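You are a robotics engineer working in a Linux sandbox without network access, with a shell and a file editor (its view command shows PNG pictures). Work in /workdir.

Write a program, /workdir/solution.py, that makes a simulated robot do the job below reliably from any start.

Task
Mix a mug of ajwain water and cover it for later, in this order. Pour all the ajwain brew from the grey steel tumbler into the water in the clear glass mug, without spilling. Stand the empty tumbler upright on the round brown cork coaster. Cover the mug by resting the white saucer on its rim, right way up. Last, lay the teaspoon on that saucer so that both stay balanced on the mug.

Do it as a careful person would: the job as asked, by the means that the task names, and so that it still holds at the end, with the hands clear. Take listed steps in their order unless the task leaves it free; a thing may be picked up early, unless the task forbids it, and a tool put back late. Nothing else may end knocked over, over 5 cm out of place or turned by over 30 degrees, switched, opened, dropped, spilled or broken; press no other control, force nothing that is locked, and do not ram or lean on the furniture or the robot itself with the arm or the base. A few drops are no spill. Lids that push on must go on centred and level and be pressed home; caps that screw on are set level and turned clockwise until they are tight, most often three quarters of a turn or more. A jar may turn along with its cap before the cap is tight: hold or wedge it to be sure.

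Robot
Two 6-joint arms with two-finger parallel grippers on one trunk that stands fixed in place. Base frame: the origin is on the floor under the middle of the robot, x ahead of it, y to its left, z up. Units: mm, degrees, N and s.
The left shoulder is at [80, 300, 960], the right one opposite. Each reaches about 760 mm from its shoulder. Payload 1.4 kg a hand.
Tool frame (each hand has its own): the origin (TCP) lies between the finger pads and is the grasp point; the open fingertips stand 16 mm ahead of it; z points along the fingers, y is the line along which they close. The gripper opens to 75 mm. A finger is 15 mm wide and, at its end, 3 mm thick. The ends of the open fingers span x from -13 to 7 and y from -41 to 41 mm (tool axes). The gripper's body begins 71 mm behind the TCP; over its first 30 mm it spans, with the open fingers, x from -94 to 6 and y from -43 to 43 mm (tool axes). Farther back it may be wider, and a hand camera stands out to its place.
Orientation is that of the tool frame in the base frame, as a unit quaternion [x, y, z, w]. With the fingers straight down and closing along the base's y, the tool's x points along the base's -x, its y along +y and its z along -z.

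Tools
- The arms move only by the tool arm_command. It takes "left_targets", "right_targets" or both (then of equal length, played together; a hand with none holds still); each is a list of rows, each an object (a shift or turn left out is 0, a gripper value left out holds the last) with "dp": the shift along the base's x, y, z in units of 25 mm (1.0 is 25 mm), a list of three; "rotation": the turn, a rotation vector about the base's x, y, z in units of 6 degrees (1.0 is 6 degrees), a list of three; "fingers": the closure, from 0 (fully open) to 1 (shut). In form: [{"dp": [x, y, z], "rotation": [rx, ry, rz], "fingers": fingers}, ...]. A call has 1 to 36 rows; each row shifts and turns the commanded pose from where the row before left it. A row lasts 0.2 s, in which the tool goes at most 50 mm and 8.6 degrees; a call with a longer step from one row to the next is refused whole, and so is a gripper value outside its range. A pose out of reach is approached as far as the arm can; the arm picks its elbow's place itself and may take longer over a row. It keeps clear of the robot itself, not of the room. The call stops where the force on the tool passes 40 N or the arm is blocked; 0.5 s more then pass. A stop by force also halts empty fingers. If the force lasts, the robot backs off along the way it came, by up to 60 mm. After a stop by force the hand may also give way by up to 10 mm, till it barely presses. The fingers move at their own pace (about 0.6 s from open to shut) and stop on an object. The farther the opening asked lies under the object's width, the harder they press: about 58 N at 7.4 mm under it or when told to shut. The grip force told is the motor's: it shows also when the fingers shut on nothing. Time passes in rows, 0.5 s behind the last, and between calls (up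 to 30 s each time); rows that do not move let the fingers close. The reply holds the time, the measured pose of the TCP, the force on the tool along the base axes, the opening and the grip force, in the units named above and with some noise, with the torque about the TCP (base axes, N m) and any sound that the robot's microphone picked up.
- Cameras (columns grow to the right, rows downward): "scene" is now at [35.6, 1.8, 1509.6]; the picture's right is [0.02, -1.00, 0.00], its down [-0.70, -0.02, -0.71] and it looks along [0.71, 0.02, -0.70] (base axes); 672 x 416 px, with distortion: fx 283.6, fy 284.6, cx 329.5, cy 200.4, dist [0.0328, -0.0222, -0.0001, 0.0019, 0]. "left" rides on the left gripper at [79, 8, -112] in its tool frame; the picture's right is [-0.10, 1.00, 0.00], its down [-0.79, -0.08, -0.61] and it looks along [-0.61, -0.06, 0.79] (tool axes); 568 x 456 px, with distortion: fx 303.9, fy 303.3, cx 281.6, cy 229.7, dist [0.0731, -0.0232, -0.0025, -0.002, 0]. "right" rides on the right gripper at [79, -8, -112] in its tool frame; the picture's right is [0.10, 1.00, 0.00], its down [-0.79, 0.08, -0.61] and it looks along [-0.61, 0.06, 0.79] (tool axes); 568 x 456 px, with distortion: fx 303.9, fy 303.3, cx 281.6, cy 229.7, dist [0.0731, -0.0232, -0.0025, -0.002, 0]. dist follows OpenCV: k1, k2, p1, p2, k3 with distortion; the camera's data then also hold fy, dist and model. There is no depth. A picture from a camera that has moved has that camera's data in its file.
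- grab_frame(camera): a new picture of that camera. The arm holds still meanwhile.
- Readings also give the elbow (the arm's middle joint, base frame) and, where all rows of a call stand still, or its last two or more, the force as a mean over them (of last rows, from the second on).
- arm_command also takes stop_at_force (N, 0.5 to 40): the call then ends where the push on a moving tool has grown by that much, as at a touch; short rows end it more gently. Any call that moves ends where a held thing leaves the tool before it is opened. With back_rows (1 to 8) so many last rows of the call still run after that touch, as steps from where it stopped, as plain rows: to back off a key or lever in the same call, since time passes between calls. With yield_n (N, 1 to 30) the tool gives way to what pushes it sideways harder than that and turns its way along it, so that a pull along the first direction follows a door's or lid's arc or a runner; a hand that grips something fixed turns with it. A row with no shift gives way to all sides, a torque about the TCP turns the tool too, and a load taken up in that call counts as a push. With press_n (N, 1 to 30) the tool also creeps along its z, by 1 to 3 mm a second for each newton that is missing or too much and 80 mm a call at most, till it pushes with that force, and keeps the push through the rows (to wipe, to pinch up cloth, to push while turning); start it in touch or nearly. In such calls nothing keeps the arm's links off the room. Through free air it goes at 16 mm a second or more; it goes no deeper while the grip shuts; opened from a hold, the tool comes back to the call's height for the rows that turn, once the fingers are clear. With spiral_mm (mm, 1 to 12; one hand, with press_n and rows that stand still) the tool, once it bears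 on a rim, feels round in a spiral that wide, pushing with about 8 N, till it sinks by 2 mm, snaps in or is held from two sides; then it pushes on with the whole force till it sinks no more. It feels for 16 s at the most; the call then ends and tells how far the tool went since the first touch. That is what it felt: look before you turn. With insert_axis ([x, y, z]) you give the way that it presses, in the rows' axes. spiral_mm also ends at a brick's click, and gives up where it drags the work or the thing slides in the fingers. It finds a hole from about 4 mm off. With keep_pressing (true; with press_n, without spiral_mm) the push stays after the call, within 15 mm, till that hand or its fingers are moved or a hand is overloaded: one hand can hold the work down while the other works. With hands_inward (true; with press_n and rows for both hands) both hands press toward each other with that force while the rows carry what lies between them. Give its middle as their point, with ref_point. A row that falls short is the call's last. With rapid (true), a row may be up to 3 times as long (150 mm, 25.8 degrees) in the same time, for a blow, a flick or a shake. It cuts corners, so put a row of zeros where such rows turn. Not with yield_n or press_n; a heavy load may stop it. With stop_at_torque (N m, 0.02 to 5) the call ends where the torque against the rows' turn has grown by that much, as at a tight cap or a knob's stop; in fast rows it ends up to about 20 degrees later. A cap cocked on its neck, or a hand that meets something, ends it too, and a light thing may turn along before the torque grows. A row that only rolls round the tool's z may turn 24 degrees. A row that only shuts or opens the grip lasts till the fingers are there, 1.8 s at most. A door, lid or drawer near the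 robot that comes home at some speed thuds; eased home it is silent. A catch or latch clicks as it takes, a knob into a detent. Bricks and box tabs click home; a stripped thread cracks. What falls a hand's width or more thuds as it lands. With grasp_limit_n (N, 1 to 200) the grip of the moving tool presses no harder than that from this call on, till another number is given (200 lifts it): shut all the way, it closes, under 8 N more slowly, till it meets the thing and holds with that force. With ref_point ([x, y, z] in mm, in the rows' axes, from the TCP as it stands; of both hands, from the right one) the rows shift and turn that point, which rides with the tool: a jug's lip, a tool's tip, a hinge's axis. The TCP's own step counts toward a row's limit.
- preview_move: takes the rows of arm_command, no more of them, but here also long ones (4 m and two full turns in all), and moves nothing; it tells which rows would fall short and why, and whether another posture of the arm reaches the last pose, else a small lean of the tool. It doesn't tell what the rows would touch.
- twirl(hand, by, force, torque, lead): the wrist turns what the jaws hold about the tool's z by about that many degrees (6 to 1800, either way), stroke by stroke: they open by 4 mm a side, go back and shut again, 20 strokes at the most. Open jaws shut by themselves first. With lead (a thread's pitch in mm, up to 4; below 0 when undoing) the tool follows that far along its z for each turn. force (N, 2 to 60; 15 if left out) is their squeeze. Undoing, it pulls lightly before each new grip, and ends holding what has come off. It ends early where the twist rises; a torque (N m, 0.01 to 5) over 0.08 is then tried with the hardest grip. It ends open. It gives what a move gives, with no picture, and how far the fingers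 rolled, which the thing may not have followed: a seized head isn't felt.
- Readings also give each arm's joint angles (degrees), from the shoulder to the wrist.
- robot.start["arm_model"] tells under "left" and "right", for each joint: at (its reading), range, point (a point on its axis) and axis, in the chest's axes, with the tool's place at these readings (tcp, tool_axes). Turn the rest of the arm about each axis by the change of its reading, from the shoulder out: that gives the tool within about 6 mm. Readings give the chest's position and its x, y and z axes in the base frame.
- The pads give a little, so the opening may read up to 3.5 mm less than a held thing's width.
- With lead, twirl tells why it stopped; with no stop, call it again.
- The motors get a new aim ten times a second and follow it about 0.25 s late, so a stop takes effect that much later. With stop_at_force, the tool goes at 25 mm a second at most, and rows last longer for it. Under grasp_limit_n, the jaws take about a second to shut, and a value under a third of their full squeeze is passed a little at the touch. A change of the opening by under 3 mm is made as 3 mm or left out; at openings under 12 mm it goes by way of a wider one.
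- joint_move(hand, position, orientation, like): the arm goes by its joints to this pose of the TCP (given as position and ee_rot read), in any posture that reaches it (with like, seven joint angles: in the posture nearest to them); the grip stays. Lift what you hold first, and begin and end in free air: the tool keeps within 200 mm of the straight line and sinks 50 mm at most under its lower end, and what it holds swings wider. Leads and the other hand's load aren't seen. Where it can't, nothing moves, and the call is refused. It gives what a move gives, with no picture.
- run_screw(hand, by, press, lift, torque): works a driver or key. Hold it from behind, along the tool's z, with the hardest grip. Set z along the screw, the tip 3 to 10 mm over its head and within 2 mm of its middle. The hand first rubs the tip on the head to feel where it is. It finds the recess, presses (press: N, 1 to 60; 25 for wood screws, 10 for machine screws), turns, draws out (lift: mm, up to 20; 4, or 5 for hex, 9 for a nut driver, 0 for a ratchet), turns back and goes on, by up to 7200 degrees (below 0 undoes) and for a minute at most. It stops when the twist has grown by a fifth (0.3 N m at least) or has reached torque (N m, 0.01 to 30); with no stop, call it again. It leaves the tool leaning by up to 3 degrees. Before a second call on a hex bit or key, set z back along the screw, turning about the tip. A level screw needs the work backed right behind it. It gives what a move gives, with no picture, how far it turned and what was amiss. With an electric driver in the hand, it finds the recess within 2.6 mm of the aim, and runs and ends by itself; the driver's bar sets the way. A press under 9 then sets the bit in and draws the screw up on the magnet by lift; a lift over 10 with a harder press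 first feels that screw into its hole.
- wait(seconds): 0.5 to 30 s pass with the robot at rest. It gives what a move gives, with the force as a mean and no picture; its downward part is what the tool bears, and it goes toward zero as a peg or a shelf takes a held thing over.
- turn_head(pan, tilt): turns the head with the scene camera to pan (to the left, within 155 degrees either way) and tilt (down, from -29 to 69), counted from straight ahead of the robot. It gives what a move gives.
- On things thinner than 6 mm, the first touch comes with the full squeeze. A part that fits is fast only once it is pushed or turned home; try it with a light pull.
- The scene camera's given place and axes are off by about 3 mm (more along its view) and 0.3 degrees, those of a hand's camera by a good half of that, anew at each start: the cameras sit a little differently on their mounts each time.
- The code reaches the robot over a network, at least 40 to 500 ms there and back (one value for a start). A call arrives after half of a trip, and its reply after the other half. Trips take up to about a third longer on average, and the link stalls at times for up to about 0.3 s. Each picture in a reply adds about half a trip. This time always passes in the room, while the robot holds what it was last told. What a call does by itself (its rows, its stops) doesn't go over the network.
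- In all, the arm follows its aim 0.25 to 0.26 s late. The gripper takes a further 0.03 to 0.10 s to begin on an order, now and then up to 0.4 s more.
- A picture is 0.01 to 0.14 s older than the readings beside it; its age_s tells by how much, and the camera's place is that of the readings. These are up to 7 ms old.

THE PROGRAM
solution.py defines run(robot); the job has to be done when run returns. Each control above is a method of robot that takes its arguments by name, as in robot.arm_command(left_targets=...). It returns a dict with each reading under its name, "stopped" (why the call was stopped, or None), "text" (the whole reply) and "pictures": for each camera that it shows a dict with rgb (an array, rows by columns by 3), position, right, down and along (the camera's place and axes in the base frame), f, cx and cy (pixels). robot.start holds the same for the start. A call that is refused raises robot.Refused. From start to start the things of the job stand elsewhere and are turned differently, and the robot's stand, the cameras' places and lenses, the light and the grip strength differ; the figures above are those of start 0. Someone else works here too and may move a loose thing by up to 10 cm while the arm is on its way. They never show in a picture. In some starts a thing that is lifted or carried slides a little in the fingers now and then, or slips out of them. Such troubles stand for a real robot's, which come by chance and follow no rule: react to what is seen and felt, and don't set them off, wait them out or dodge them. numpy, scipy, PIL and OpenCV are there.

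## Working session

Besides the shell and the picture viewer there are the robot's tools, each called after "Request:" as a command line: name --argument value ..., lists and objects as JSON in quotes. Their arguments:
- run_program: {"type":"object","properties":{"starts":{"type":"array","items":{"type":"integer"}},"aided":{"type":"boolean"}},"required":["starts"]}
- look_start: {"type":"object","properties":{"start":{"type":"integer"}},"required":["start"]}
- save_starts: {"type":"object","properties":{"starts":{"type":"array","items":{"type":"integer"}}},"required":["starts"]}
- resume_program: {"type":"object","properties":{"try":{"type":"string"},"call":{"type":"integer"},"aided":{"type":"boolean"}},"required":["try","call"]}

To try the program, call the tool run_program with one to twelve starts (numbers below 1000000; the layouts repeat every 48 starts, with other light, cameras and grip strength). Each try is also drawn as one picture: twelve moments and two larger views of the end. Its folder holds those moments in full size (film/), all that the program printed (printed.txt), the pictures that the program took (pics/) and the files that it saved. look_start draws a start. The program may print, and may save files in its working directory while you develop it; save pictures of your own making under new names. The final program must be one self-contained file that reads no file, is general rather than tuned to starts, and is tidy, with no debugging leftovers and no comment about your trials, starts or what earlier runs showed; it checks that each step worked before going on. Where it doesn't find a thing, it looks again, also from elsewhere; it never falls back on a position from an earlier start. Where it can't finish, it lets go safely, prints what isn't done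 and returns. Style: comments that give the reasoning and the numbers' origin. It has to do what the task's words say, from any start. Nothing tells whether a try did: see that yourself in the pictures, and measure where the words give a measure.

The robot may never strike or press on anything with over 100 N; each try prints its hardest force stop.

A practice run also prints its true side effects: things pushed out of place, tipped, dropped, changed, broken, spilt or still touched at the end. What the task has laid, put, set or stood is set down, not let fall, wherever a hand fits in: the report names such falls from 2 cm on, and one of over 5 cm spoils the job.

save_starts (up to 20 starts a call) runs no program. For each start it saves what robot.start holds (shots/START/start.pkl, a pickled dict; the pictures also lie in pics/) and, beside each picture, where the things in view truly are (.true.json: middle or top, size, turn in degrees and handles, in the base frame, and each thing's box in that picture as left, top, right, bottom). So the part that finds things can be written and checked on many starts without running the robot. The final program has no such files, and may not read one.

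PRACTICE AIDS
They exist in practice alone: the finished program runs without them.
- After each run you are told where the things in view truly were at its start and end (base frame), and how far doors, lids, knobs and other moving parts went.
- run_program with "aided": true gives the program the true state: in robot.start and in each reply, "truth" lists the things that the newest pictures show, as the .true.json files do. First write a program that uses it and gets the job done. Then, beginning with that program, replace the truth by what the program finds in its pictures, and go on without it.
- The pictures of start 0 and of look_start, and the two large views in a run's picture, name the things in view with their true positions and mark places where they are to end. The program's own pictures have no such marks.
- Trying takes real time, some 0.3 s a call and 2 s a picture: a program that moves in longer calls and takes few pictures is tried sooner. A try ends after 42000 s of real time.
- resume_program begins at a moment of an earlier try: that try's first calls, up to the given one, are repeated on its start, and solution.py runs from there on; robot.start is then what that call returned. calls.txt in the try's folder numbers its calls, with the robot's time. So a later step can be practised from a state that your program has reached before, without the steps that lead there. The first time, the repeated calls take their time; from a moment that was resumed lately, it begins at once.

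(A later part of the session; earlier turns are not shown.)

```bash
cd /workdir; cat src/p2.py
```

```text
# ---------------------------------------------------------------- what things look like

# Each thing's frame stands on its foot; the teaspoon's x runs from handle to bowl. For keeping clear
# and for what hides what, a thing is a few upright drums: (place along x, radius, bottom, top).
DRUMS = {
    "saucer": [(0, 75, 13, 20), (0, 50, 0, 13)],
    "coaster": [(0, 50, 0, 6)],
    "tumbler": [(0, 38, 40, 93), (0, 30, 0, 40)],
    "mug": [(0, 39, 0, 90)],
    "teaspoon": [(x, 12, 0, 14) for x in range(-66, 20, 17)] + [(42, 17, 0, 15), (58, 17, 0, 15)],
}
HEIGHT = {name: drums[0][3] for name, drums in DRUMS.items()}
DISH = [30, 75, 76], [5, 19, -50]                     # radii and heights of the saucer's upper side
TUMBLER_WALL = [6, 82, 88, 93], [28.2, 33.1, 34.5, 37.5]     # heights and radii
SEATS = {"coaster": (45, 6), "mug": (35, 89), "saucer": (75, 10)}     # radius and level of what each can bear


def hull(name):
    """Points that enclose a thing."""
    return np.vstack([arc(radius, z, count=16) + [x, 0, 0] for x, radius, bottom, top in DRUMS[name]
                      for z in np.linspace(bottom, top, 2 + top // 40)])


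def walls(radius, low, high, count, x=0.0):
    return np.array([[x, side * radius, z] for side in (1, -1) for z in np.linspace(low, high, count)])


def spoon_bowl(half_length, half_width):
    return arc(1, 8, count=12) * [half_length, half_width, 1] + [50, 0, 0]


def spoon_handle(beside):
    """Both edges of the handle, which narrows and arches up toward the bowl, or lines beside them."""
    x = np.linspace(-68, 18, 12)
    y, z = np.interp(x, [-68, 5], [4.4, 2]) + beside, np.interp(x, [-68, -45, 5], [3, 5, 13])
    return np.vstack([np.column_stack([x, side * y, z]) for side in (1, -1)])


# What tells each thing from the dark worktop: (weight, channel, full contrast, points, points, ...).
# The first points must outshine the others, one by one. For round things x points away from the eye.
PROBES = {
    "saucer": [(0.6, GREY, 1.0, arc(69, 18, count=20), arc(82, 19, count=20)),
               (0.4, GREY, 1.0, arc(30, 6, count=10), arc(88, 19, count=10))],
    "coaster": [(0.5, WARMTH, 0.35, arc(44, 6, count=20), arc(57, 4, count=20)),
                (0.3, GREY, 0.8, arc(44, 6, count=20), arc(57, 4, count=20)),
                (0.2, WARMTH, 0.35, arc(20, 6, count=8), arc(62, 4, count=8))],
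    # The steel wall mirrors the worktop, but the flared lip shines: broad beyond, as a thin line in front.
    "tumbler": [(0.3, SHINE, 0.7, arc(35.5, 91, -90, 90, 12), arc(25, 91, -90, 90, 12)),
                (0.2, SHINE, 0.5, arc(35.5, 91, -90, 90, 12), arc(46, 91, -90, 90, 12)),
                (0.5, SHINE, 0.5, *[arc(radius, 93, 90, 270, 12) for radius in (36, 27, 45)])],
    # Glass and water are a shade lighter than the worktop, most of all at the thick foot.
    "mug": [(0.4, GREY, 0.5, arc(34, 4, 100, 260, 12), arc(45, 0, 100, 260, 12)),
            (0.3, GREY, 0.4, walls(35, 12, 75, 5), walls(45, 12, 75, 5)),
            (0.2, GREY, 0.4, arc(18, 25, count=10), arc(70, 25, count=10)),
            (0.1, GREY, 0.15, arc(37, 90, -80, 80, 10), arc(47, 90, -80, 80, 10))],
    # The bowl always mirrors something bright; the handle may be light or dark, but has edges.
    "teaspoon": [(0.4, GREY, 0.7, spoon_bowl(11, 7), spoon_bowl(34, 24), spoon_bowl(-34, -24)),
                 (0.15, EDGINESS, 0.08, spoon_bowl(20, 13), spoon_bowl(36, 28), spoon_bowl(-36, -28)),
                 (0.45, EDGINESS, 0.05, spoon_handle(0), spoon_handle(11), spoon_handle(11) * [1, -1, 1])],
    "handle": [(1.0, EDGINESS, 0.05, spoon_handle(0), spoon_handle(11), spoon_handle(11) * [1, -1, 1])],
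    "bright spot": [(1.0, GREY, 0.8, arc(7, 8, count=12), arc(30, 5, count=12), arc(-30, 5, count=12))],
}
# The least score of a thing in plain view. Other things in a kitchen stay below it or fail the outline.
LEAST_SCORE = {"saucer": 0.7, "coaster": 0.5, "tumbler": 0.45, "mug": 0.62, "teaspoon": 0.62}


def looks(name, eye):
    """How a thing's edges show from a place in its frame: from low down, they do not stand against the worktop."""
    low = name != "saucer" and eye[2] - HEIGHT[name] < 0.25 * length(eye[:2])
    return name + " side" * int(low)


def outline(kind, eye):
    """The edges of a round thing that show from a place in its frame: points, outward, along."""
    def ring(radius, height, start=-180, end=180, count=72):
        return (arc(radius, height, start, end, count), arc(1, 0, start, end, count),
                arc(1, 0, start + 90, end + 90, count))

    def sides(low_radius, high_radius):
        """Where the sight lines graze the wall."""
        radius = np.tile(np.linspace(low_radius, high_radius, 16), 2)
        grazed = np.arcsin(radius / max(length(eye[:2]), 45))
        points = walls(1, 6, 82, 16)
        points[:, 0], points[:, 1] = -radius * np.sin(grazed), points[:, 1] * radius * np.cos(grazed)
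        return points, walls(1, 0, 0, 16), walls(0, 1, 1, 16)

    def rim(radius, height, near):
        """The near or the far part of a ring."""
        return ring(radius, height, 100, 260, 20) if near else ring(radius, height, -80, 80, 20)

    if kind == "saucer":
        edges = [ring(74.9, 18.8)]
    elif kind == "coaster":
        edges = [ring(49.7, 5.7, -90, 90, 36), ring(49.7, 1.0, 90, 270, 36)]
    elif kind == "coaster side":
        edges = [ring(49.7, 5.7)]
    elif kind == "tumbler":
        edges = [ring(38.0, 93.0)]
    elif kind == "tumbler side":
        edges = [rim(26.5, 0.2, eye[2] > 0), rim(37.5, 93.3, eye[2] < 93), sides(28.2, 33.1)]
        if eye[2] < -12:                             # its underside shows, and mirrors other things than its wall
            edges.append(ring(26.5, 0.3, 125, 235, 14))
    else:
        edges = [ring(38.0, 1.5, 105, 255, 30), rim(38.8, 89.5, eye[2] < 90), sides(38.5, 38.5)]
    return [carry(turn("z", bearing(-eye)), np.vstack(part)) for part in zip(*edges)]


def blocks(opening, side):
    """The hand as six-sided blocks in the tool frame, each given by its corners."""
    def block(*faces):
        return [[x, y, z] for xs, ys, z in faces for x in xs for y in ys]

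    parts = [block(((-94, 6), (-50, 50), -71), ((-94, 6), (-50, 50), -101)),                     # body
             block(*[((-94, 6), (-5 * side, 50 * side), z) for z in (-62, -71)]),                # a finger's rack
             block(((-80, -8), (-36, 36), -101), ((-80, -8), (-36, 36), -200)),                  # wrist
             block(*[((0, x), (8 * side - 13, 8 * side + 13), z) for x, z in ((92, -106), (108, -134))])]   # camera
    for sign in (1, -1):                             # a finger is a wedge that flares at its root
        tip, waist, root = [((x, 7), sign * (opening / 2 + np.array([0, thick])), z)
                            for x, thick, z in ((-6, 3, 16), (-50, 19, -48), (-94, 25, -70))]
        parts += [block(tip, waist), block(waist, root)]
    return np.array(parts, float)


def beyond_pads(points):
    """How far points in the tool frame lie beyond the fingers' slanting upper edges: see blocks."""
    return (points - [-6, 0, 16]) @ [-0.82, 0, 0.57]


# ---------------------------------------------------------------- where everything is

class World:
    """One Kalman filter over all that is unknown: the errors of both arms and of the scene camera,
    and the pose of each thing. Every picture refines them together, by the outlines that it shows."""

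    ARM_MEAN = [0] * 6 + [0.04, 0.15, 0.15, 0.8] + [0, 0, 0, 0, -0.5] + [0] * 6
    # Joint zeros, sag rates, mount shift and tilt (see Chain), then the hand camera's seat.
    ARM_SPREAD = [1, 1.2, 1.8, 3, 2, 3, 0.02, 0.07, 0.15, 0.25, 14, 7, 7, 0.6, 0.6] + [1.7] * 3 + [0.18] * 3
    SCENE_SPREAD = [3, 3, 5, 0.3, 0.3, 0.3]
    PLAY = [0.5] * 3 + [0.12] * 3                    # what the arm model leaves unexplained in one picture

    def __init__(self, start):
        names = ["scene", "play", *DRUMS]
        self.slots = {"left": np.arange(21), "right": np.arange(21, 42), "blur": np.array([42])}
        self.slots.update({name: 43 + 6 * k + np.arange(6) for k, name in enumerate(names)})
        size = 43 + 6 * len(names)
        self.state, self.cov = np.zeros(size), np.zeros((size, size))
        self.reset("scene", self.SCENE_SPREAD)
        self.chain, self.posture, self.joints, self.opening, self.load, self.seat = {}, {}, {}, {}, {}, {}
        for hand in SIDES:
            self.reset(hand, self.ARM_SPREAD, self.ARM_MEAN)
            self.chain[hand] = Chain(start["arm_model"][hand], np.array(start["chest position"]))
            self.seat[hand] = inverse(read_pose(start, hand)) @ Picture(hand, start["pictures"][hand]).pose
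            self.load[hand] = 0.0
        self.last_opening = np.nan                   # when a held thing was last looked at, if it was seen
        self.evidence = 0.0                          # how many points of its outline speak for the last fit
        self.edge = 300.0                            # the x at which the worktop begins; at first the least
        self.anchor, self.holder = {}, {}            # a known thing's pose, in the room or in its holder
        self.read(start)

    def read(self, reply):
        for hand in SIDES:
            if hand + "_position" in reply:
                self.posture[hand] = self.chain[hand].solve(read_pose(reply, hand))[0]
                self.joints[hand], self.opening[hand] = reply[hand + "_joint angles"], reply[hand + "_grip_width"]

    def reset(self, key, spread, mean=0.0):
        slots = self.slots[key]
        self.state[slots] = mean
        self.cov[slots] = self.cov[:, slots] = 0
        self.cov[slots, slots] = np.square(spread)

    def put(self, name, pose, spread, holder=None):
        """Takes a thing to be at this pose in the room; from now on it rides with its holder. The
        spread is along and about the holder's axes, or else its own."""
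        self.anchor[name] = inverse(self.tool(holder)) @ pose if holder else pose
        self.holder[name] = holder
        if holder:
            self.last_opening = self.opening[holder]
        self.reset(name, spread)

    def part(self, key, state=None):
        return (self.state if state is None else state)[..., self.slots[key]]

    def tool(self, hand, state=None):
        return self.chain[hand].true_pose(self.posture[hand], self.part(hand, state), self.load[hand])

    def grip(self, name, state=None):
        """A held thing's pose in the tool frame."""
        return nudge(self.part(name, state)) @ self.anchor[name]

    def pose(self, name, state=None):
        if self.holder[name]:
            return self.tool(self.holder[name], state) @ self.grip(name, state)
        return self.anchor[name] @ nudge(self.part(name, state))

    def offset(self, name, base):
        """How far one thing stands beside another, along x and y."""
        return (place(self.pose(name)) - place(self.pose(base)))[:2]

    def release(self, name):
        """Takes a thing that has left the hand to rest on whatever is right under it."""
        pose = self.pose(name)
        levels = [place(self.pose(base))[2] + height for base, (radius, height) in SEATS.items()
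                  if base != name and length(self.offset(name, base)) < radius]
        self.load[self.holder[name]] = 0.0
        self.stand(name, shift(*place(pose)[:2], max([COUNTER, *levels])) @ turn("z", bearing(pose[:3, 0])))

    def stand(self, name, pose):
        """Takes a thing to rest at about this pose. Unless it leans or is up on the mug, it is quite level."""
        if name != "teaspoon":                       # a round thing always counts as facing ahead
            pose = pose @ turn("z", -bearing(pose[:3, 0]))
        level = place(pose)[2] < COUNTER + 20 and lean(pose) < 5
        self.put(name, pose, [5, 5, 0.3, 0.1, 0.1, 0] if level else [5, 5, 1, 3, 3, 0])

    def eye(self, picture, state=None):
        if picture.camera == "scene":
            return picture.pose @ nudge(self.part("scene", state))
        seat = self.seat[picture.camera] @ nudge(self.part(picture.camera, state)[..., 15:])
        return self.tool(picture.camera, state) @ seat @ nudge(self.part("play", state))

    def body(self, hand, posture, opening):
        """Corners of the blocks of a hand and its arm, for one posture or a stack of them."""
        chain, error = self.chain[hand], self.part(hand)
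        frames = chain.frames(posture + chain.bend(posture, error, self.load[hand]))
        links = [[[x, y, z] for x in (0, span) for y in (-33, 33) for z in (-33, 33)] for span in chain.links[1:]]
        parts = [(frames[6], block) for block in blocks(opening, SIDES[hand])] + list(zip(frames[1:4], links))
        return np.stack([carry(chain.footing(error) @ frame, block) for frame, block in parts], -3)

    def gap(self, name, points, drums=None):
        """How far points are from a thing."""
        local = carry(inverse(self.pose(name)), points)
        gaps = []
        for x, radius, bottom, top in drums or DRUMS[name]:
            out = np.hypot(local[..., 0] - x, local[..., 1]) - radius
            up = np.maximum(local[..., 2] - top, bottom - local[..., 2])
            gaps.append(np.hypot(np.maximum(out, 0), np.maximum(up, 0)) + np.minimum(np.maximum(out, up), 0))
        return np.min(gaps, 0)

    # ------------------------------------------------------------ pictures

    def develop(self, camera, data):
        """A picture, with the part of it marked that the arms leave free."""
        picture = Picture(camera, data)
        self.reset("play", self.PLAY)
        picture.free = np.ones(picture.rgb.shape[:2], np.uint8)
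        to_camera = inverse(self.eye(picture))
        for hand in SIDES:
            for corners in carry(to_camera, self.body(hand, self.posture[hand], self.opening[hand])):
                if corners[:, 2].min() > 5:
                    cv2.fillConvexPoly(picture.free, cv2.convexHull(picture.pixels(corners).astype(np.int32)), 0)
        doubt = 13 if camera == "scene" else 3       # a hand's own fingers show just where they are expected
        picture.free = cv2.erode(picture.free, np.ones((doubt, doubt))).astype(np.float32)
        return picture

    def visible(self, picture, name, points):
        """Which points in the room show in the picture, unhidden by arms and other things."""
        eye = self.eye(picture)
        pixels = picture.pixels(carry(inverse(eye), points))
        shows = picture.inside(pixels, 6) & (sample(picture.free, pixels) > 0.5)
        sight = place(eye) - points
        reach = np.minimum(np.arange(8, 300, 8)[:, None], length(sight)) / length(sight)
        for other in self.anchor:
            if other not in (name, "teaspoon"):      # that is too thin to hide anything
                shows &= self.gap(other, points + reach[..., None] * sight).min(0) > 0
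        return shows

    def project(self, picture, name, kind, state):
        """A thing's outline in the picture: pixels, outward normals, and how the pixels move with the state."""
< truncated lines 271-286 >
...    kind = looks(name, place(inverse(self.pose(name)) @ self.eye(picture)))
        points, pixels, normals, slopes = self.project(picture, name, kind, self.state)
        shows = self.visible(picture, name, carry(self.pose(name), points))
        if shows.mean() < least:
            return None

        # First the outline is tried all over the three ways in which it is most in doubt.
        rows = (slopes * normals).sum(-1).T[shows]
        variances, modes = (part[..., -3:] for part in np.linalg.eigh(rows @ self.cov @ rows.T))
        ways = (self.cov @ rows.T @ modes / np.sqrt(variances)).T
        swings = np.sqrt(2 * variances / len(rows))  # pixels that the outline moves for one spread
        width = np.clip(0.3 * length(swings), 1.5, 5)
        counts = np.minimum(np.round(4.5 * swings / width), 14)
        trials = np.column_stack(grid(*[np.arange(-count, count + 1) * 3.5 / (count + 0.3) for count in counts]))
        spots = pixels[shows] + np.tensordot(trials @ ways, slopes[:, shows], 1)
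        steps = picture.contrast(kind, spots - width * normals[shows], spots + width * normals[shows])
        state = self.state + trials[np.argmax(np.clip(steps, -0.3, 1).mean(1) - 0.004 * length(trials) ** 2)] @ ways

        # Then each point is drawn to the strongest edge across it, within a shrinking range.
        for reach in np.maximum(2.5 * width * 0.65 ** np.arange(6), 2.0):
            points, pixels, normals, slopes = self.project(picture, name, kind, state)
            shows = self.visible(picture, name, carry(self.eye(picture) @ inverse(self.eye(picture, state))
                                                      @ self.pose(name, state), points))
            offsets = np.arange(-reach, reach + 0.1, 0.25)
            spots = pixels[:, None] + normals[:, None] * offsets[:, None]
            steps = picture.contrast(kind, spots - normals[:, None], spots + normals[:, None])
            steps *= sample(picture.free, spots)     # the edge of a finger is not the thing's
            best = steps.argmax(1)
            miss = offsets[best]
            found = shows & (steps.max(1) > 0.2) & (best > 0) & (best < len(offsets) - 1)
            weights = found / (1 + (2 * miss / reach) ** 4)
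            rows = (slopes * normals).sum(-1).T
            pull = self.cov @ rows.T * weights
            damping = np.eye(len(state)) + pull @ rows
            miss_before = miss + rows @ (state - self.state)
            state = self.state + np.linalg.solve(damping, pull @ miss_before)
        if shows.mean() < least:
            return None
        moved = rows @ (state - self.state)
        surprise = (weights * moved) @ (miss_before - moved)     # the correction in spreads, squared
        share = (found & (np.abs(miss) < 1.3)).sum() / shows.sum()
        if share < (0.8 if length(swings) > 25 else 0.65) or surprise > 40:      # a wide search also finds look-alikes
            return 0
        self.state, self.cov = state, np.linalg.solve(damping, self.cov)
        self.evidence = (share - 0.5) * shows.sum()  # by chance, half of the points may find an edge
        return share

    def feel(self, name):
        """The tumbler tapers and its lip flares, so the opening tells how it can sit between the pads."""
        if name != "tumbler":
            return
        wall = np.vstack([arc(np.interp(z, *TUMBLER_WALL), z, count=72) for z in range(9, 94, 3)])
        state, slots = self.state, self.slots[name]
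        for _ in range(4):
            points = carry(self.grip(name, state + 0.5 * np.vstack([0 * state, np.eye(len(state))[slots]])), wall)
            free = np.maximum(np.maximum(beyond_pads(points), points[..., 2] - 16), 0)
            widths = (points[..., 1] - free).max(1) + (-points[..., 1] - free).max(1)
            slopes = (widths[1:] - widths[0]) / 0.5
            pull = self.cov[:, slots] @ slopes
            gain = pull / (slopes @ pull[slots] + 1.5 ** 2)      # the pads' give leaves about so much in doubt
            miss = self.opening[self.holder[name]] - widths[0]
            state = self.state + gain * (miss + slopes @ (state - self.state)[slots])
        self.state, self.cov = state, self.cov - np.outer(gain, pull)

    def fit_in_hand(self, picture, name, spread):
        """Follows a held thing. If its outline fits poorly where it was, tries the ways in which it may
        have slid and swivelled between the pads. Tells what check does."""
        hand, last, slots = self.holder[name], self.grip(name), self.slots[name]
        # The tumbler cannot move much while the opening stays the same, but for the pads' creep.
        steady = name == "tumbler" and -0.55 < self.opening[hand] - self.last_opening < 0.15
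        self.cov[slots, slots] += np.square(spread) * (0.03 if steady else 1)
        before = copy.deepcopy(self)
        self.feel(name)
        share = self.check(picture, name)
        if share is not None and share <= (0 if steady else 0.8):
            to_beat = 16 if steady else self.evidence + 3 if share else 6    # true fits have about 16, false ones 7
            x, z, swivel = grid([0, 10, -10, 20], [0, 10, -10], [0, 12, -12, 24, 36])
            for seat in shift(x, 0, z + 12) @ turn("y", swivel) @ shift(0, 0, -12) @ last:     # about the fingertips
                trial = copy.deepcopy(before)
                trial.put(name, self.tool(hand) @ seat, spread, hand)
                trial.feel(name)
                fits = trial.fit(picture, name)
                # Of so many trials some fit by chance, so the farther it would have slid, the better it has to fit.
                merit = trial.evidence - 0.12 * length(step_of(trial.grip(name) @ inverse(last)))
                if fits and merit > to_beat:
                    self.state, self.cov, self.anchor = trial.state, trial.cov, trial.anchor
                    share, to_beat = fits, merit
        self.last_opening = np.nan if share == 0 else self.opening[hand]
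        return share

    def match(self, picture, name, poses, probes, enough=1.0):
        """How well a thing would explain the picture at each of many poses, from -1 to 1. A full score
        needs this share of the probes to be in view."""
        seen = (inverse(self.eye(picture)) @ poses).astype(np.float32)
        free = picture.free.copy()
        for other in set(self.anchor) - {name, "teaspoon"}:      # what shows another thing says nothing of this
            under = place(self.pose(other))[2] + HEIGHT[other] < place(poses)[0, 2] + 10
            corners = carry(inverse(self.eye(picture)) @ self.pose(other), hull(other))
            if not under and corners[:, 2].min() > 5:
                cv2.fillConvexPoly(free, cv2.convexHull(picture.pixels(corners).astype(np.int32)), 0)
        score = share = 0
        for weight, channel, full, inner, *outers in probes:
            pixels = picture.pixels(np.stack([carry(seen, points) for points in (inner, *outers)]))
            values = sample(picture.channels[channel], pixels)
            usable = (sample(free, pixels) * picture.inside(pixels)).min(0)
            score += weight * (np.clip((values[0] - values[1:]).min(0) / full, -1, 1) * usable).mean(-1)
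            share += weight * usable.mean(-1)
        return score / np.maximum(share, enough)

    def spoon_near(self, picture, pose):
        """The best pose of the teaspoon near a given one, and its score."""
        for size in (1.0, 0.3):
            x, y, yaw = grid(*[np.linspace(-10, 10, 9) * size] * 3)
            poses = pose @ shift(x, y) @ turn("z", yaw)
            scores = self.match(picture, "teaspoon", poses, PROBES["teaspoon"], enough=0.65)
            good = np.maximum(scores - scores.max() + 0.04, 0)       # the peak is flat: take its middle
            pose = pose @ shift(*np.average([x, y], 1, good)) @ turn("z", np.average(yaw, 0, good))
        return pose, scores.max()

    def check(self, picture, name):
        """Like fit, for any thing."""
        if name != "teaspoon":
            return self.fit(picture, name)
        points = carry(self.pose(name), np.vstack([spoon_handle(4), spoon_bowl(28, 20)]))
        sight = place(self.eye(picture)) - place(self.pose(name))
        if (points[:, 2].mean() > COUNTER + 20 or self.holder[name] or sight[2] < 0.42 * length(sight)
                or self.visible(picture, name, points).mean() < 0.8):
            return None                              # it only stands out on the worktop, and seen from above
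        # The bowl alone scores well, so the handle has to prove itself against every other way round it.
        x, y, yaw = grid([0, -4, 4], [0, -4, 4], np.arange(0, 360, 3))
        poses = self.spoon_near(picture, self.pose(name))[0] @ shift(50 + x, y) @ turn("z", yaw) @ shift(-50)
        handles = self.match(picture, name, poses, PROBES["handle"], enough=0.6)
        # From afar the handle's end glints like a bowl, so the whole is also tried end for end.
        pose, score = max((self.spoon_near(picture, poses[handles.argmax()] @ turn("z", way)) for way in (0, 180)),
                          key=lambda trial: trial[1])
        if min(score, handles.max()) < 0.58:
            return 0
        self.stand(name, pose)
        return score

    def find(self, picture, name, anywhere=False):
        """Searches for a thing about where it last was, or on all the worktop within reach."""
        x, y = grid(np.arange(328, 900, 4), np.arange(-600, 600, 4))     # from the worktop's front edge on
        near = np.hypot(x - 60, np.abs(y) - 300) < (680 if name == "teaspoon" else 830)
        if name in self.anchor:                      # others move it by 10 cm; the teaspoon's bowl is 5 cm off
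            last = place(self.pose(name))
            about = length(np.column_stack([x, y]) - last[:2]) < 170
            if (name != "teaspoon" and last[2] > COUNTER + 3
                    and self.find_among(picture, name, shift(x[about], y[about], last[2]))):
                return True
            if name == "tumbler" and "coaster" in self.anchor and length(self.offset(name, "coaster")) < 76:
                if self.find_on_cork(picture):
                    return True
                out, around = grid(np.arange(48, 76, 4), np.arange(0.0, 360, 4))     # half on it, it leans out
                ring = turn("z", around) @ shift(out, 0, 4) @ turn("y", 9.0) @ turn("z", -around)
                if self.find_among(picture, name, shift(*place(self.pose("coaster"))) @ ring):
                    return True
            near = near if anywhere else about
        return self.find_among(picture, name, shift(x[near], y[near], COUNTER))

    def find_among(self, picture, name, spots):
        """Scores a thing at these places, and takes the best one at which its outline fits as well."""
        poses = spots @ turn("z", bearing(place(spots) - place(self.eye(picture))))
        if name == "teaspoon":                       # try it every way round about the likeliest bowls
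            bowls = np.argsort(-self.match(picture, name, poses, PROBES["bright spot"]))[:300]
            poses = (poses[bowls, None] @ turn("z", np.arange(0.0, 360, 4)) @ shift(-50)).reshape(-1, 4, 4)
        scores = self.match(picture, name, poses, PROBES[name])
        before = copy.deepcopy((self.state, self.cov, self.anchor, self.holder))
        while scores.max() > LEAST_SCORE[name]:
            best = poses[scores.argmax()]
            self.stand(name, best)
            if self.check(picture, name):
                return True
            scores[length(place(poses) - place(best)) < 40] = 0
        self.state, self.cov, self.anchor, self.holder = before
        return False

    def find_on_cork(self, picture):
        """The tumbler's lip does not always stand out. Well on the coaster, it is also told by the cork it hides."""
        coaster, eye = at(self.pose("coaster")), self.eye(picture)
        cork = carry(coaster, np.vstack([arc(radius, 7, count=radius) for radius in range(4, 48, 4)]))
        shows = self.visible(picture, "tumbler", cork)
        if shows.mean() < 0.6:
            return False
        cork, sight = cork[shows], place(eye) - cork[shows]
        red = sample(picture.rgb, picture.pixels(carry(inverse(eye), cork)))[:, 0]
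        x, y = grid(*[np.arange(-40, 41, 2)] * 2)
        spots, up = coaster @ shift(x, y, 6), np.arange(0, 90, 6)[:, None]
        rays = cork + up[..., None] * sight / sight[:, 2:]
        crossed = length(rays[..., :2] - place(spots)[:, None, None, :2]) < 27.5 + 0.07 * up      # its tapered wall
        shade = (crossed * np.interp(up, [0, 30], [0.65, 1])).max(1)     # low down, the wall mirrors the cork
        shade, dark = shade - shade.mean(1, keepdims=True), red.mean() - red
        scores = shade @ dark / (length(shade) * length(dark) + 1e-6)
        best = scores.argmax()
        print("cork", scores[best].round(2), x[best], y[best])  # DEV
        # A bare coaster scores 0.6 at most. Farther out the foot may overhang, and the cork cannot tell how far.
        found = scores[best] > 0.8 and np.hypot(x, y)[best] < 32
        if found:
            self.stand("tumbler", spots[best])
        return found

    def colours(self, picture, name, points):
        """The logarithms of red, green and blue at those points of a thing that are in view."""
        points = carry(self.pose(name), points)
        pixels = picture.pixels(carry(inverse(self.eye(picture)), points))
        return sample(picture.log, pixels)[self.visible(picture, name, points)]

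    def water_colour(self, picture):
        """The hue of the water in the mug, as two colour differences; not numbers if it is hidden."""
        colours = self.colours(picture, "mug", np.vstack([arc(22, z, count=12) for z in (25, 35, 45)]))
        return np.median(np.diff(colours), 0) if len(colours) > 8 else np.full(2, np.nan)

    def find_edge(self, picture):
        """Finds where the worktop begins. From the nearest thing toward the robot, its grey gives way to the
        hue of the cupboards. Its front face, 30 mm high, looks like 25 mm more of it."""
        nearest = min(place(self.pose(name))[0] for name in DRUMS)
        out = np.arange(nearest + 60, 200, -4)
        rows = place(shift(out[:, None], np.arange(-200, 201, 20), COUNTER))
        pixels = picture.pixels(carry(inverse(self.eye(picture)), rows.reshape(-1, 3))).reshape(len(out), -1, 2)
        hues = np.median(np.diff(sample(picture.log, pixels)), 1)
        self.edge = min(out[np.argmax(length(hues - hues[0]) > 0.15)] + 25, nearest - 20)

    def dark_share(self, picture):
        """The share of the saucer's dish that something darker than its white covers."""
        dish = np.vstack([arc(radius, np.interp(radius, *DISH), count=2 * radius) for radius in range(3, 64, 3)])
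        grey = self.colours(picture, "saucer", dish).mean(1)
        return (grey < np.median(grey) - 0.12).sum() / len(dish) if len(grey) else 0.0
```

```bash
cd /workdir; cat src/p4.py | head -420
```

```text
# ---------------------------------------------------------------- how things are held and moved

WEIGHT = {"tumbler": 1.4, "saucer": 1.7, "teaspoon": 0.2}
EMPTY_TUMBLER = 0.8
SQUEEZE = {"tumbler": 40, "saucer": 50, "teaspoon": 40}
JAWS = {"tumbler": OPEN, "saucer": 22, "teaspoon": 30}       # opening on the way in and out
FORK = 30                                                    # opening for pushing: two tips keep a thing straight
LEAST_WIDTH = {"tumbler": 50, "saucer": 0.15, "teaspoon": 2.8}      # the pads give, so thin things read thinner
LIP_WIDTH = 63.5                                             # from here on the fingers also bear on the tumbler's lip
MOST_WIDTH = {"tumbler": 73.5, "saucer": 10, "teaspoon": 14}
# To where the fingers withdraw, and from where they come in, in the tool frame. As far as the arm's reach
# allows, the hand comes to the teaspoon steeper than it grips, so that its camera looks down on it. Where
# the teaspoon lies across the arm, the wrist may not bend that far: then the hand comes in from the side.
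WITHDRAW = {"tumbler": shift(-18, 0, -60), "saucer": shift(0, 0, -45), "teaspoon": shift(-25, 0, -40)}
APPROACHES = {name: pose[None] for name, pose in WITHDRAW.items()}
APPROACHES["teaspoon"] = (turn("x", np.array([0.0, 0, 0, 18, -18]))
                          @ shift([-30, -20, -5, -20, -20], 0, [-35, -55, -65, -55, -55])
                          @ turn("y", np.array([22.0, 12, 0, 12, 12])))
# How far a thing may shift and swivel in the fingers, along and about the tool's axes.
IN_HAND = {"tumbler": [3, 1, 3, 1.5, 4, 1.5], "saucer": [3, 1.5, 3, 5, 3, 2], "teaspoon": [0] * 6}
RELAY = 50                                                   # the cost of setting a thing down for a new grip
CENTRED = {"tumbler": 70, "saucer": 8, "teaspoon": 110}     # how far each may sit from its base's middle
TRIES, ATTEMPTS = 8, 7


def grips(name):
    """Ways to hold a thing: the tool's poses in the thing's frame, each with how poor it is."""
    if name == "tumbler":
        # From the side, the fingertips past its axis and the fingers' upper edges under its lip. A flatter hand
        # reaches farther, but must grip higher to keep its camera off the worktop, and the lip then keeps it
        # from going in as deep. The fourth grip holds by the lip alone, and is only for when nothing else reaches.
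        # The last is flat and low, to pour far out: it can only be had where the camera hangs over the worktop's edge.
        beyond, height, pitch = np.array([[7.0, 8, 10, 12, 2], [40, 49, 58, 72, 42], [28, 25, 22, 24, 12]])
        return zip(shift(-beyond, 0, height) @ aim(0, pitch), [0, 30, 90, 280, 50])
    if name == "saucer":
        # By the rim, along its slope, the lower fingertip just over the worktop.
        return zip(shift(-73, 0, 20) @ aim(0, 28, np.array([90.0, -90])), [0, 0])
    # By the edges of the handle, from behind or from over the bowl, the fingertips on the worktop. Toward
    # the bowl the handle stands higher, and so lies deeper between the pads.
    x, heading, pitch = grid([-45, -25, -5, 10], [0, 180], [39, 50, 70])
    tips = 16 * np.sin(np.radians(pitch)) + 7 * np.cos(np.radians(pitch))
    return zip(shift(x, 0, tips) @ turn("z", heading) @ shift(-6) @ aim(0, pitch),
               np.interp(x, [-45, -25, -5, 10], [35, 10, 0, 5]) + np.abs(pitch - 50) / 5)


def leaning(name, poses, degrees):
    """Poses in which a thing stands on the edge of its foot, tipped toward its x or back."""
    foot = {"tumbler": 26, "saucer": 40, "teaspoon": 60}[name]
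    return shift(0, 0, foot * np.abs(np.sin(np.radians(degrees)))) @ poses @ turn("y", degrees)


TILTS = np.array([0.0, 13, 25, 35, 45, 53, 60, 68, 75, 83, 90, 98, 106])


def pouring(height):
    """The tumbler's poses over the mug, as it tips toward x about its lip. The lip sinks and comes in
    as the wall below it swings clear; it stays short of the middle, as the stream runs forward."""
    inward = np.interp(TILTS, [0, 25, 45, 53, 75], [-85, -58, -30, -22, -15])
    over = np.interp(TILTS, [45, 60, 75], [20, 8, 0])
    return shift(inward, 0, HEIGHT["mug"] + height + over) @ turn("y", TILTS) @ shift(-37, 0, -HEIGHT["tumbler"])


def wetting(poses, grip):
    """The cost of brew running over the lower finger, if the tumbler pours in these poses. The stream falls
    past the finger's whole thickness, so the lip's low point must lie some 25 mm beyond the finger's edge."""
    lips = inverse(grip) @ turn("z", bearing(-poses[..., 2, :2])) @ shift(37, 0, HEIGHT["tumbler"])
    return np.interp(beyond_pads(place(lips)), [5, 21, 27], [300, 30, 0]) * (lean(poses) > 90)


class Job:
    def __init__(self, robot):
        self.robot, self.world = robot, World(robot.start)
        self.arms = {hand: Arm(robot, self.world, hand) for hand in SIDES}
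        self.weight = dict(WEIGHT)
        self.hidden = set()                          # things that an arm has kept every camera from seeing
        self.misses = collections.Counter()          # how often each hand has failed with each grip
        self.plain_water = {}                        # the water's colour before the pour, to each hand's camera
        self.pours = self.regrips = 0

    # ------------------------------------------------------------ looking

    def picture(self, camera):
        return self.world.develop(camera, self.robot.grab_frame(camera=camera)["pictures"][camera])

    def look(self, camera, sought=(), anywhere=False):
        """Takes a picture and follows every known thing in it; tells which were seen. It searches for the
        sought things, and in the wide view of the head for all that are not where they were."""
        world, picture = self.world, self.picture(camera)
        seen = {name: world.check(picture, name) for name in DRUMS if name in world.anchor}
        for name in DRUMS:
            least = 0.8 if anywhere else 0           # once a thing has been missed, a poor fit proves nothing
            missed = name in sought and (seen.get(name) or 0) <= least or camera == "scene" and seen.get(name) == 0
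            if missed and not world.holder.get(name):
                seen[name] = world.find(picture, name, anywhere)
        return seen

    def park(self, *arms):
        """Takes empty hands out of the way and out of the head's view."""
        for arm in arms or self.arms.values():
            home = shift(220, 480 * SIDES[arm.hand], 1050) @ aim(48 * SIDES[arm.hand], 75)
            if not arm.held and length(place(arm.pose) - place(home)) > 40:
                arm.travel(home)

    def other(self, arm):
        return next(other for other in self.arms.values() if other is not arm)

    def search(self, *names):
        """Finds things anywhere: with the head, turned several ways, and then with the hand cameras."""
        missing = list(names)

        def done(camera, anywhere=True):
            seen = self.look(camera, missing, anywhere)
            missing[:] = [name for name in missing if not seen[name]]
            return not missing

        self.park()
        if done("scene", anywhere=False):
            return
        for pan, tilt in ((0, 48), (22, 44), (-22, 44), (0, 62)):
            self.robot.turn_head(pan=pan, tilt=tilt)
            if done("scene"):
                break
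        self.robot.turn_head(pan=0, tilt=48)
        for arm in self.arms.values():
            for (out, pitch), heading in itertools.product(((300, 75), (420, 65)), (-10, -45, 15)):
                if missing and not arm.held:         # from high enough to pass over whatever is not yet found
                    arm.travel(shift(*arm.chain.base) @ turn("z", heading * SIDES[arm.hand])
                               @ shift(out, 0, 110) @ aim(0, pitch))
                    done(arm.hand)
            self.park(arm)
        if missing:
            raise Trouble("cannot find the " + " and the ".join(missing))

    def in_place(self, name, arm):
        """Looks for a thing that the arm is about to work on. Tells whether it still is where it was."""
        marks = [[x, 0, 0] for x, *_ in DRUMS[name]]     # on its axis, or all along the teaspoon
        before = carry(self.world.pose(name), marks)
        seen = [self.look(camera, [name])[name] for camera in ("scene", arm.hand)]
        if not any(seen):                            # the arm is in the way: the other hand takes a look
            helper = self.other(arm)
            for pitch in (40, 65):
                if not any(seen) and self.view(helper, name, pitch, distance=220):
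                    seen.append(self.look(helper.hand, [name])[name])
            self.park(helper)
        if not any(seen) and name in self.hidden:    # it was there all the same when last hidden like this
            self.hidden.remove(name)
            return True
        if not any(seen):
            self.stand_back(arm)
            self.search(name)
        still = length(carry(self.world.pose(name), marks) - before).max() < (22 if name == "teaspoon" else 8)
        if still and not any(seen):
            self.hidden.add(name)
        return still and any(seen)

    def stand_back(self, arm):
        """Takes a hand up and to its own side, leaning as it does, and if it can still over the worktop.
        A thing that is not where it was may be right beside the hand, so that first rises clear of it."""
        back, up = grid([15, 40, 70, 100], [100, 75, 50, 25])
        poses = shift(0, 0, up) @ arm.pose @ shift(0, 0, -back)
        index = arm.best(poses[:, None], back / 2 - up, room=10)[1]
        if index is not None:
            arm.line(poses[index], 12)
        out, up = grid([430, 380, 330, 280], [130, 100, 70])
        poses = shift(*arm.chain.base) @ turn("z", 25 * SIDES[arm.hand]) @ shift(out, 0, up)
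        poses = poses @ turn("z", -arm.heading(arm.pose)) @ inverse(at(arm.pose)) @ arm.pose
        index = arm.best(poses[:, None], (430 - out) / 2 + (130 - up) / 3)[1]
        if index is not None:
            arm.travel(poses[index], 20)

    def view(self, arm, name, pitch, roll=0, distance=130):
        """Points the fingers, and so the hand camera, at a thing from some way off, if there is room."""
        world = self.world
        target = at(world.pose(name)) @ shift(0, 0, HEIGHT[name])
        swing, steeper, less, farther = grid([-45, -30, -15, 0, 15, 30, 45], [-25, -15, -8, 0, 10, 20],
                                             [0, 0.5] if roll else [0], [0, 40, 80, 130, 200, 280])
        poses = target @ aim(arm.heading(target) + swing, pitch + steeper, roll * (1 - less))
        poses = poses @ shift(0, 0, -distance - farther)
        cost = np.abs(swing) / 2 + np.abs(steeper) + 60 * less + farther / 5
        cost[place(poses)[:, 2] < COUNTER + 70] = np.inf
        points, other_arm = carry(world.pose(name), hull(name)[::3]), arm.other_arm()

        def hidden(pose):
            sight = np.linspace(points, place(pose[0] @ world.seat[arm.hand]), 20)[1:]
            blocked = other_arm.query(sight, distance_upper_bound=30)[0] < 20
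            for other in set(world.anchor) - {name}:
                blocked |= world.gap(other, sight) < -2
            return 200 * blocked.any(0).mean()

        index = arm.best(poses[:, None], cost, room=60, extra=hidden, other_arm=other_arm)[1]
        if index is not None:
            arm.travel(poses[index])
        return index is not None

    def calibrate(self, arm):
        """Views of the things in different postures tell an arm's errors. If the first outline locks onto
        something else, the later ones do not fit: the views are then taken again, beginning with the next."""
        world = self.world
        far_first = sorted((name for name in DRUMS if name != "teaspoon" and not world.holder[name]),
                           key=lambda name: -length(place(world.pose(name)) - arm.chain.base))
        views = list(zip(far_first, (35, 45, 45, 60), (0, 70, -70, 0)))
        for first in range(len(views)):
            world.reset(arm.hand, World.ARM_SPREAD, World.ARM_MEAN if first else world.part(arm.hand))
            misfits = 0
            for name, pitch, roll in views[first:] + views[:first]:
                if self.view(arm, name, pitch, roll):
                    seen = self.look(arm.hand)
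                    misfits += {seen[other] for other in far_first} - {None} == {0}
                    if not seen[name]:
                        self.look("scene")
            self.park(arm)
            self.look("scene")
            if misfits < 2:
                return
        raise Trouble(f"the {arm.hand} hand's pictures do not agree with the head's")

    def survey(self):
        """Finds the things, each arm's errors and the worktop's edge."""
        for arm in self.arms.values():               # a hand may begin below the worktop's edge
            if place(arm.pose)[2] < 1000:
                arm.line(shift(0, 0, 1030 - place(arm.pose)[2]) @ arm.pose, 25)
        self.robot.turn_head(pan=0, tilt=48)
        self.search(*DRUMS)
        for arm in self.arms.values():
            self.calibrate(arm)
        self.world.find_edge(self.picture("scene"))

    # ------------------------------------------------------------ goals
    # A set of goals is a function of the arm. It gives many sequences of the thing's poses, the cost of
    # each, and how they are to be tested for room.

    def over_mug(self, arm):
        mug = at(self.world.pose("mug"))
        swing, spin, sense, height, raised, short, veer = grid(
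            np.arange(-60, 61, 10), [48, 58, 68, 78, 88], [1, -1], [21, 27], [0, 25], [0, 4, 8, 12], [0, 25])
        toward = swing - sense * spin
        # Tipping turns a pitched hand's heading; veering against that keeps it pointing away from the shoulder.
        headings = toward[:, None] - (sense * veer)[:, None] * np.sin(np.radians(TILTS))
        # The lip must be low while the brew runs: from 40 mm over the rim it splashes out. Before the brew
        # nears the lip and once it is out, the tumbler may be higher, and at first farther short of the mug.
        heights = height[:, None] + raised[:, None] * np.interp(TILTS, [13, 45, 83, 106], [1, 0, 0, 0.4])
        shorts = short[:, None] * np.interp(TILTS, [25, 53], [3.5, 1])
        poses = mug @ turn("z", arm.heading(mug)) @ shift(-shorts) @ turn("z", headings)
        poses = poses @ pouring(heights) @ turn("z", sense * spin)[:, None]
        poses = np.concatenate([poses[:, :1] @ shift(-80), poses], 1)      # from here its camera sees the mug
        cost = 2.5 * (height - 21) + raised / 4 + np.abs(swing) / 6 + short ** 2 / 4 + veer / 10
        cost += np.interp(spin, [48, 65, 78, 88], [9, 2, 0, 20])    # at 90 the lower finger comes closest to the rim
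        cost += 25 * np.maximum(-np.cos(np.radians(toward + arm.heading(mug))), 0)     # tipping toward the robot
        cost += 12 * (sense == SIDES[arm.hand])      # from its own side the arm hides less
        return poses, cost, dict(room=10, opening=66)

    def on_coaster(self, arm):
        coaster = at(self.world.pose("coaster"))
        # At the very end of the arm's reach, the tumbler is put on the near side of the coaster, or slides
        # down the last bit between the opening fingers: that lets the hand lie flatter.
        swing, short, tip, slide = grid(np.arange(-60, 61, 4), np.arange(0, 37, 4), np.arange(-12, 13, 2), [0, 6, 12])
        down = coaster @ turn("z", arm.heading(coaster)) @ shift(-short, 0, 6 + slide) @ turn("z", swing)
        down = leaning("tumbler", down, tip)
        cost = np.abs(swing) / 6 + short * (1 + short / 10) + np.abs(tip) + tip ** 2 / 10 + 3 * slide
        cost += 20 * np.maximum(short - 42 * np.sin(np.radians(tip)) - 36, 0)      # its weight nears the edge
        way = [shift(0, 0, 28 * share) @ down @ shift(-54 * share) for share in (1, 0.5, 0)]   # also the hand's way out
        return np.stack(way, 1), cost, dict(room=20, opening=OPEN, skip=["coaster"])

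    def on_mug(self, arm):
        mug = at(self.world.pose("mug"))
        swing = np.arange(-90.0, 91, 5)
        down = mug @ turn("z", arm.heading(mug) + swing) @ shift(0, 0, SEATS["mug"][1])
        way = np.stack([down @ shift(-10, 0, 25), down], 1)
        return way, np.abs(swing) / 6, dict(room=6, opening=10, skip=["mug", "teaspoon"])

    def on_saucer(self, arm):
        if not self.covered():
            raise Trouble("the saucer is no longer on the mug")
        saucer = at(self.world.pose("saucer"))
        yaw, short, along, tip = grid(np.arange(0, 360, 10), [0, 8, 16], [0, -10, -20, -32, -44],
                                      [-12, -8, -4, 0, 4, 8, 14])
        heading = turn("z", arm.heading(saucer))
        down = heading @ shift(-short) @ turn("z", yaw) @ shift(along) @ turn("y", tip)
        # Down until handle or bowl meets the dish. The other end then has a little way to fall.
        x = np.arange(-72, 70, 4)
        underside = carry(down, place(shift(x, 0, np.interp(x, [-72, -45, 5, 48, 70], [1, 3, 11, 0, 6]))))
        over = underside[..., 2] - np.interp(length(underside[..., :2]), *DISH)
        fall = over[:, x > 25].min(1) - over.min(1) + (over[:, x < 0].min(1) - over.min(1)) / 2
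        cost = short / 2 + np.abs(along + 10) / 3 + (length(place(down)) / 4) ** 2 + 1.5 * fall
        down = saucer @ shift(0, 0, 4.5 - over.min(1)) @ down       # just short of it: a push would tip the saucer
        start = saucer @ heading @ shift(-15, 0, 22) @ inverse(saucer @ heading) @ down
        return np.stack([start, down], 1), cost, dict(room=10, opening=20, skip=["saucer", "mug"])

    def brink(self, name, poses):
        """The cost of leaving a thing in poses near the worktop's edge, which is known to about 10 mm."""
        inside = carry(poses, hull(name))[..., 0].min(-1) - self.world.edge
        return np.where(inside > 10, np.maximum(40 - inside, 0), np.inf)

    def aside(self, name, taker=None, grip=None):
        """Goals on the worktop between the arms, from where the taker can pick the thing with that grip."""
        x, y, yaw, tip = grid(np.arange(self.world.edge + 50, 600, 30), np.arange(-210, 211, 30),
                              np.arange(0, 360, 15), [0, 6, 12, 18, 23])
        down = shift(x, y, COUNTER) @ turn("z", yaw)
        cost = np.abs(x - 500) / 10 + np.abs(y) / 15 + 4 * tip + self.brink(name, down)
        if taker:
            alike = 5 if name == "teaspoon" else 120     # a round thing is the same whichever way it is turned
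            picks = [self.plan_pick(taker, name, grip, pose)[0] for pose in down[::alike]]
            cost += np.repeat(np.minimum(picks, 1000), alike)        # where it can't, a later move may still help
        down = leaning(name, down, tip)
        return lambda arm: (np.stack([shift(0, 0, 25) @ down, down], 1), cost, dict(room=40, opening=JAWS[name]))

    # ------------------------------------------------------------ planning

    def plan_pick(self, arm, name, grip, pose):
        """The cost of taking a thing from a pose with this grip, and the tool's best way in."""
        if name == "teaspoon":                       # only right along it: taken askew, it tips onto its edge
            tools, cost = (at(pose) @ turn("z", bearing(pose[:3, 0])) @ grip)[None], np.zeros(1)
        else:
            swing = np.arange(-90.0, 91, 5)
            tools, cost = pose @ turn("z", arm.heading(pose) - bearing(pose[:3, 0]) + swing) @ grip, np.abs(swing) / 6
        ways = np.vstack([np.stack([tools @ approach, tools], 1) for approach in APPROACHES[name]])
        cost = np.concatenate([cost + 12 * min(rank, 2) for rank in range(len(APPROACHES[name]))])
        cost, index = arm.best(ways, cost, opening=JAWS[name], skip=[name])
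        return cost, None if index is None else ways[index]

    def can_take(self, name):
        """Whether either hand can grip a thing where it lies."""
        return any(self.plan_pick(arm, name, grip, self.world.pose(name))[1] is not None
                   for arm in self.arms.values() for grip, _ in grips(name))

    def plan_goal(self, arm, name, grip, goals):
        """The cost of the best of the goals with this grip, and that goal."""
        poses, costs, how = goals(arm)
        if name == "tumbler":
            costs = costs + wetting(poses[:, -1], grip)
        if arm.held == name:                         # of goals that are alike, it keeps to the one at hand
            away = step_of(inverse(arm.pose) @ poses[:, 0] @ grip)
            costs = costs - np.maximum(60 - length(away[:, :3]) - 4 * length(away[:, 3:]), 0) / 4
        cost, index = arm.best(poses @ grip, costs, grip=(name, inverse(grip)), **how)
        return cost, None if index is None else poses[index]

    def plan_held(self, arm, goals):
        cost, goal = self.plan_goal(arm, arm.held, inverse(self.world.grip(arm.held)), goals)
        return cost, arm, goal

    def plan_stroke(self, ways, cost, touched):
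        """The arm that is best for one of these strokes of the empty fingertips, and that stroke's index."""
        (cost, index), arm = min(((arm.best(ways, cost, room=15, opening=FORK, skip=touched), arm)
                                  for arm in self.arms.values()), key=lambda option: option[0][0])
        return arm, index if cost < 200 else None

    def holds(self, name, goals):
        """Each arm and grip with the cost of taking the thing to the goals with it, the best first."""
        options = [(poor + self.plan_goal(arm, name, grip, goals)[0], arm, grip)
                   for arm in self.arms.values() for grip, poor in grips(name)]
        return sorted(options, key=lambda option: option[0])

    def choose(self, name, holds, later=None):
        """The best of these holds when the cost of getting it, and of a later goal, is counted in."""
        best = np.inf, None, None
        for cost, arm, grip in holds:
            if cost < best[0]:
                cost += self.plan_pick(arm, name, grip, self.world.pose(name))[0]
                cost += 20 * self.misses[arm.hand, grip.tobytes()]
                if later:
                    cost += min(self.plan_goal(arm, name, grip, later)[0], RELAY)
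                if cost < best[0]:
                    best = cost, arm, grip
        return best

    def fetch(self, name, goals, later=None):
        """Gets a thing into a hand that can take it to the goals, if need be by setting it down for a
        new grip. Gives that arm and the best goal."""
        for _ in range(TRIES):
            holder = self.arms.get(self.world.holder[name])
            if holder:
                cost, arm, way = self.plan_held(holder, goals)
                print("fetch", name, cost, 0, False)  # DEV
                if cost < RELAY:
                    return arm, way
            elif name == "teaspoon" and not self.can_take(name):
                self.rake()
                continue
            holds = self.holds(name, goals)
            ideal = holds[0][0]
            if not holder:
                cost, arm, way = self.choose(name, holds, later)
            relayed = False
            if ideal + RELAY * (2 if later and not holder else 1) < cost:
                aside = self.aside(name, *holds[0][1:])
                relay = self.plan_held(holder, aside) if holder else self.choose(name, self.holds(name, aside))
                relayed = relay[0] + ideal + RELAY < cost
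                if relayed:
                    cost, arm, way = relay
            print("fetch", name, cost, ideal, relayed)  # DEV
            if not np.isfinite(cost):
                raise Trouble(f"neither arm can take the {name} to its place")
            if not holder:
                self.pick(arm, name, way)
            elif not relayed:
                return arm, way
            else:
                self.hover(arm, way)
                if (way := self.confirm(arm, aside)) is not None:
                    self.set_down(arm, way[-1])
        raise Trouble(f"could not get hold of the {name}")

    # ------------------------------------------------------------ handling

    def pick(self, arm, name, grip):
        """Takes a thing. Gives up, with the hand clear, if it has been moved or the grip fails."""
        world = self.world
        self.park(self.other(arm))
        arm.fingers(JAWS[name])
        self.view(arm, name, 60 if name == "teaspoon" else 45, -0.6 * bearing(grip[2, :2] * [-1, 1]))
        if not self.in_place(name, arm):
            return
        way = self.plan_pick(arm, name, grip, world.pose(name))[1]
        if way is None:
            return
        relative = inverse(world.pose(name)) @ way
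        arm.travel(way[0])
        if not self.in_place(name, arm):
```

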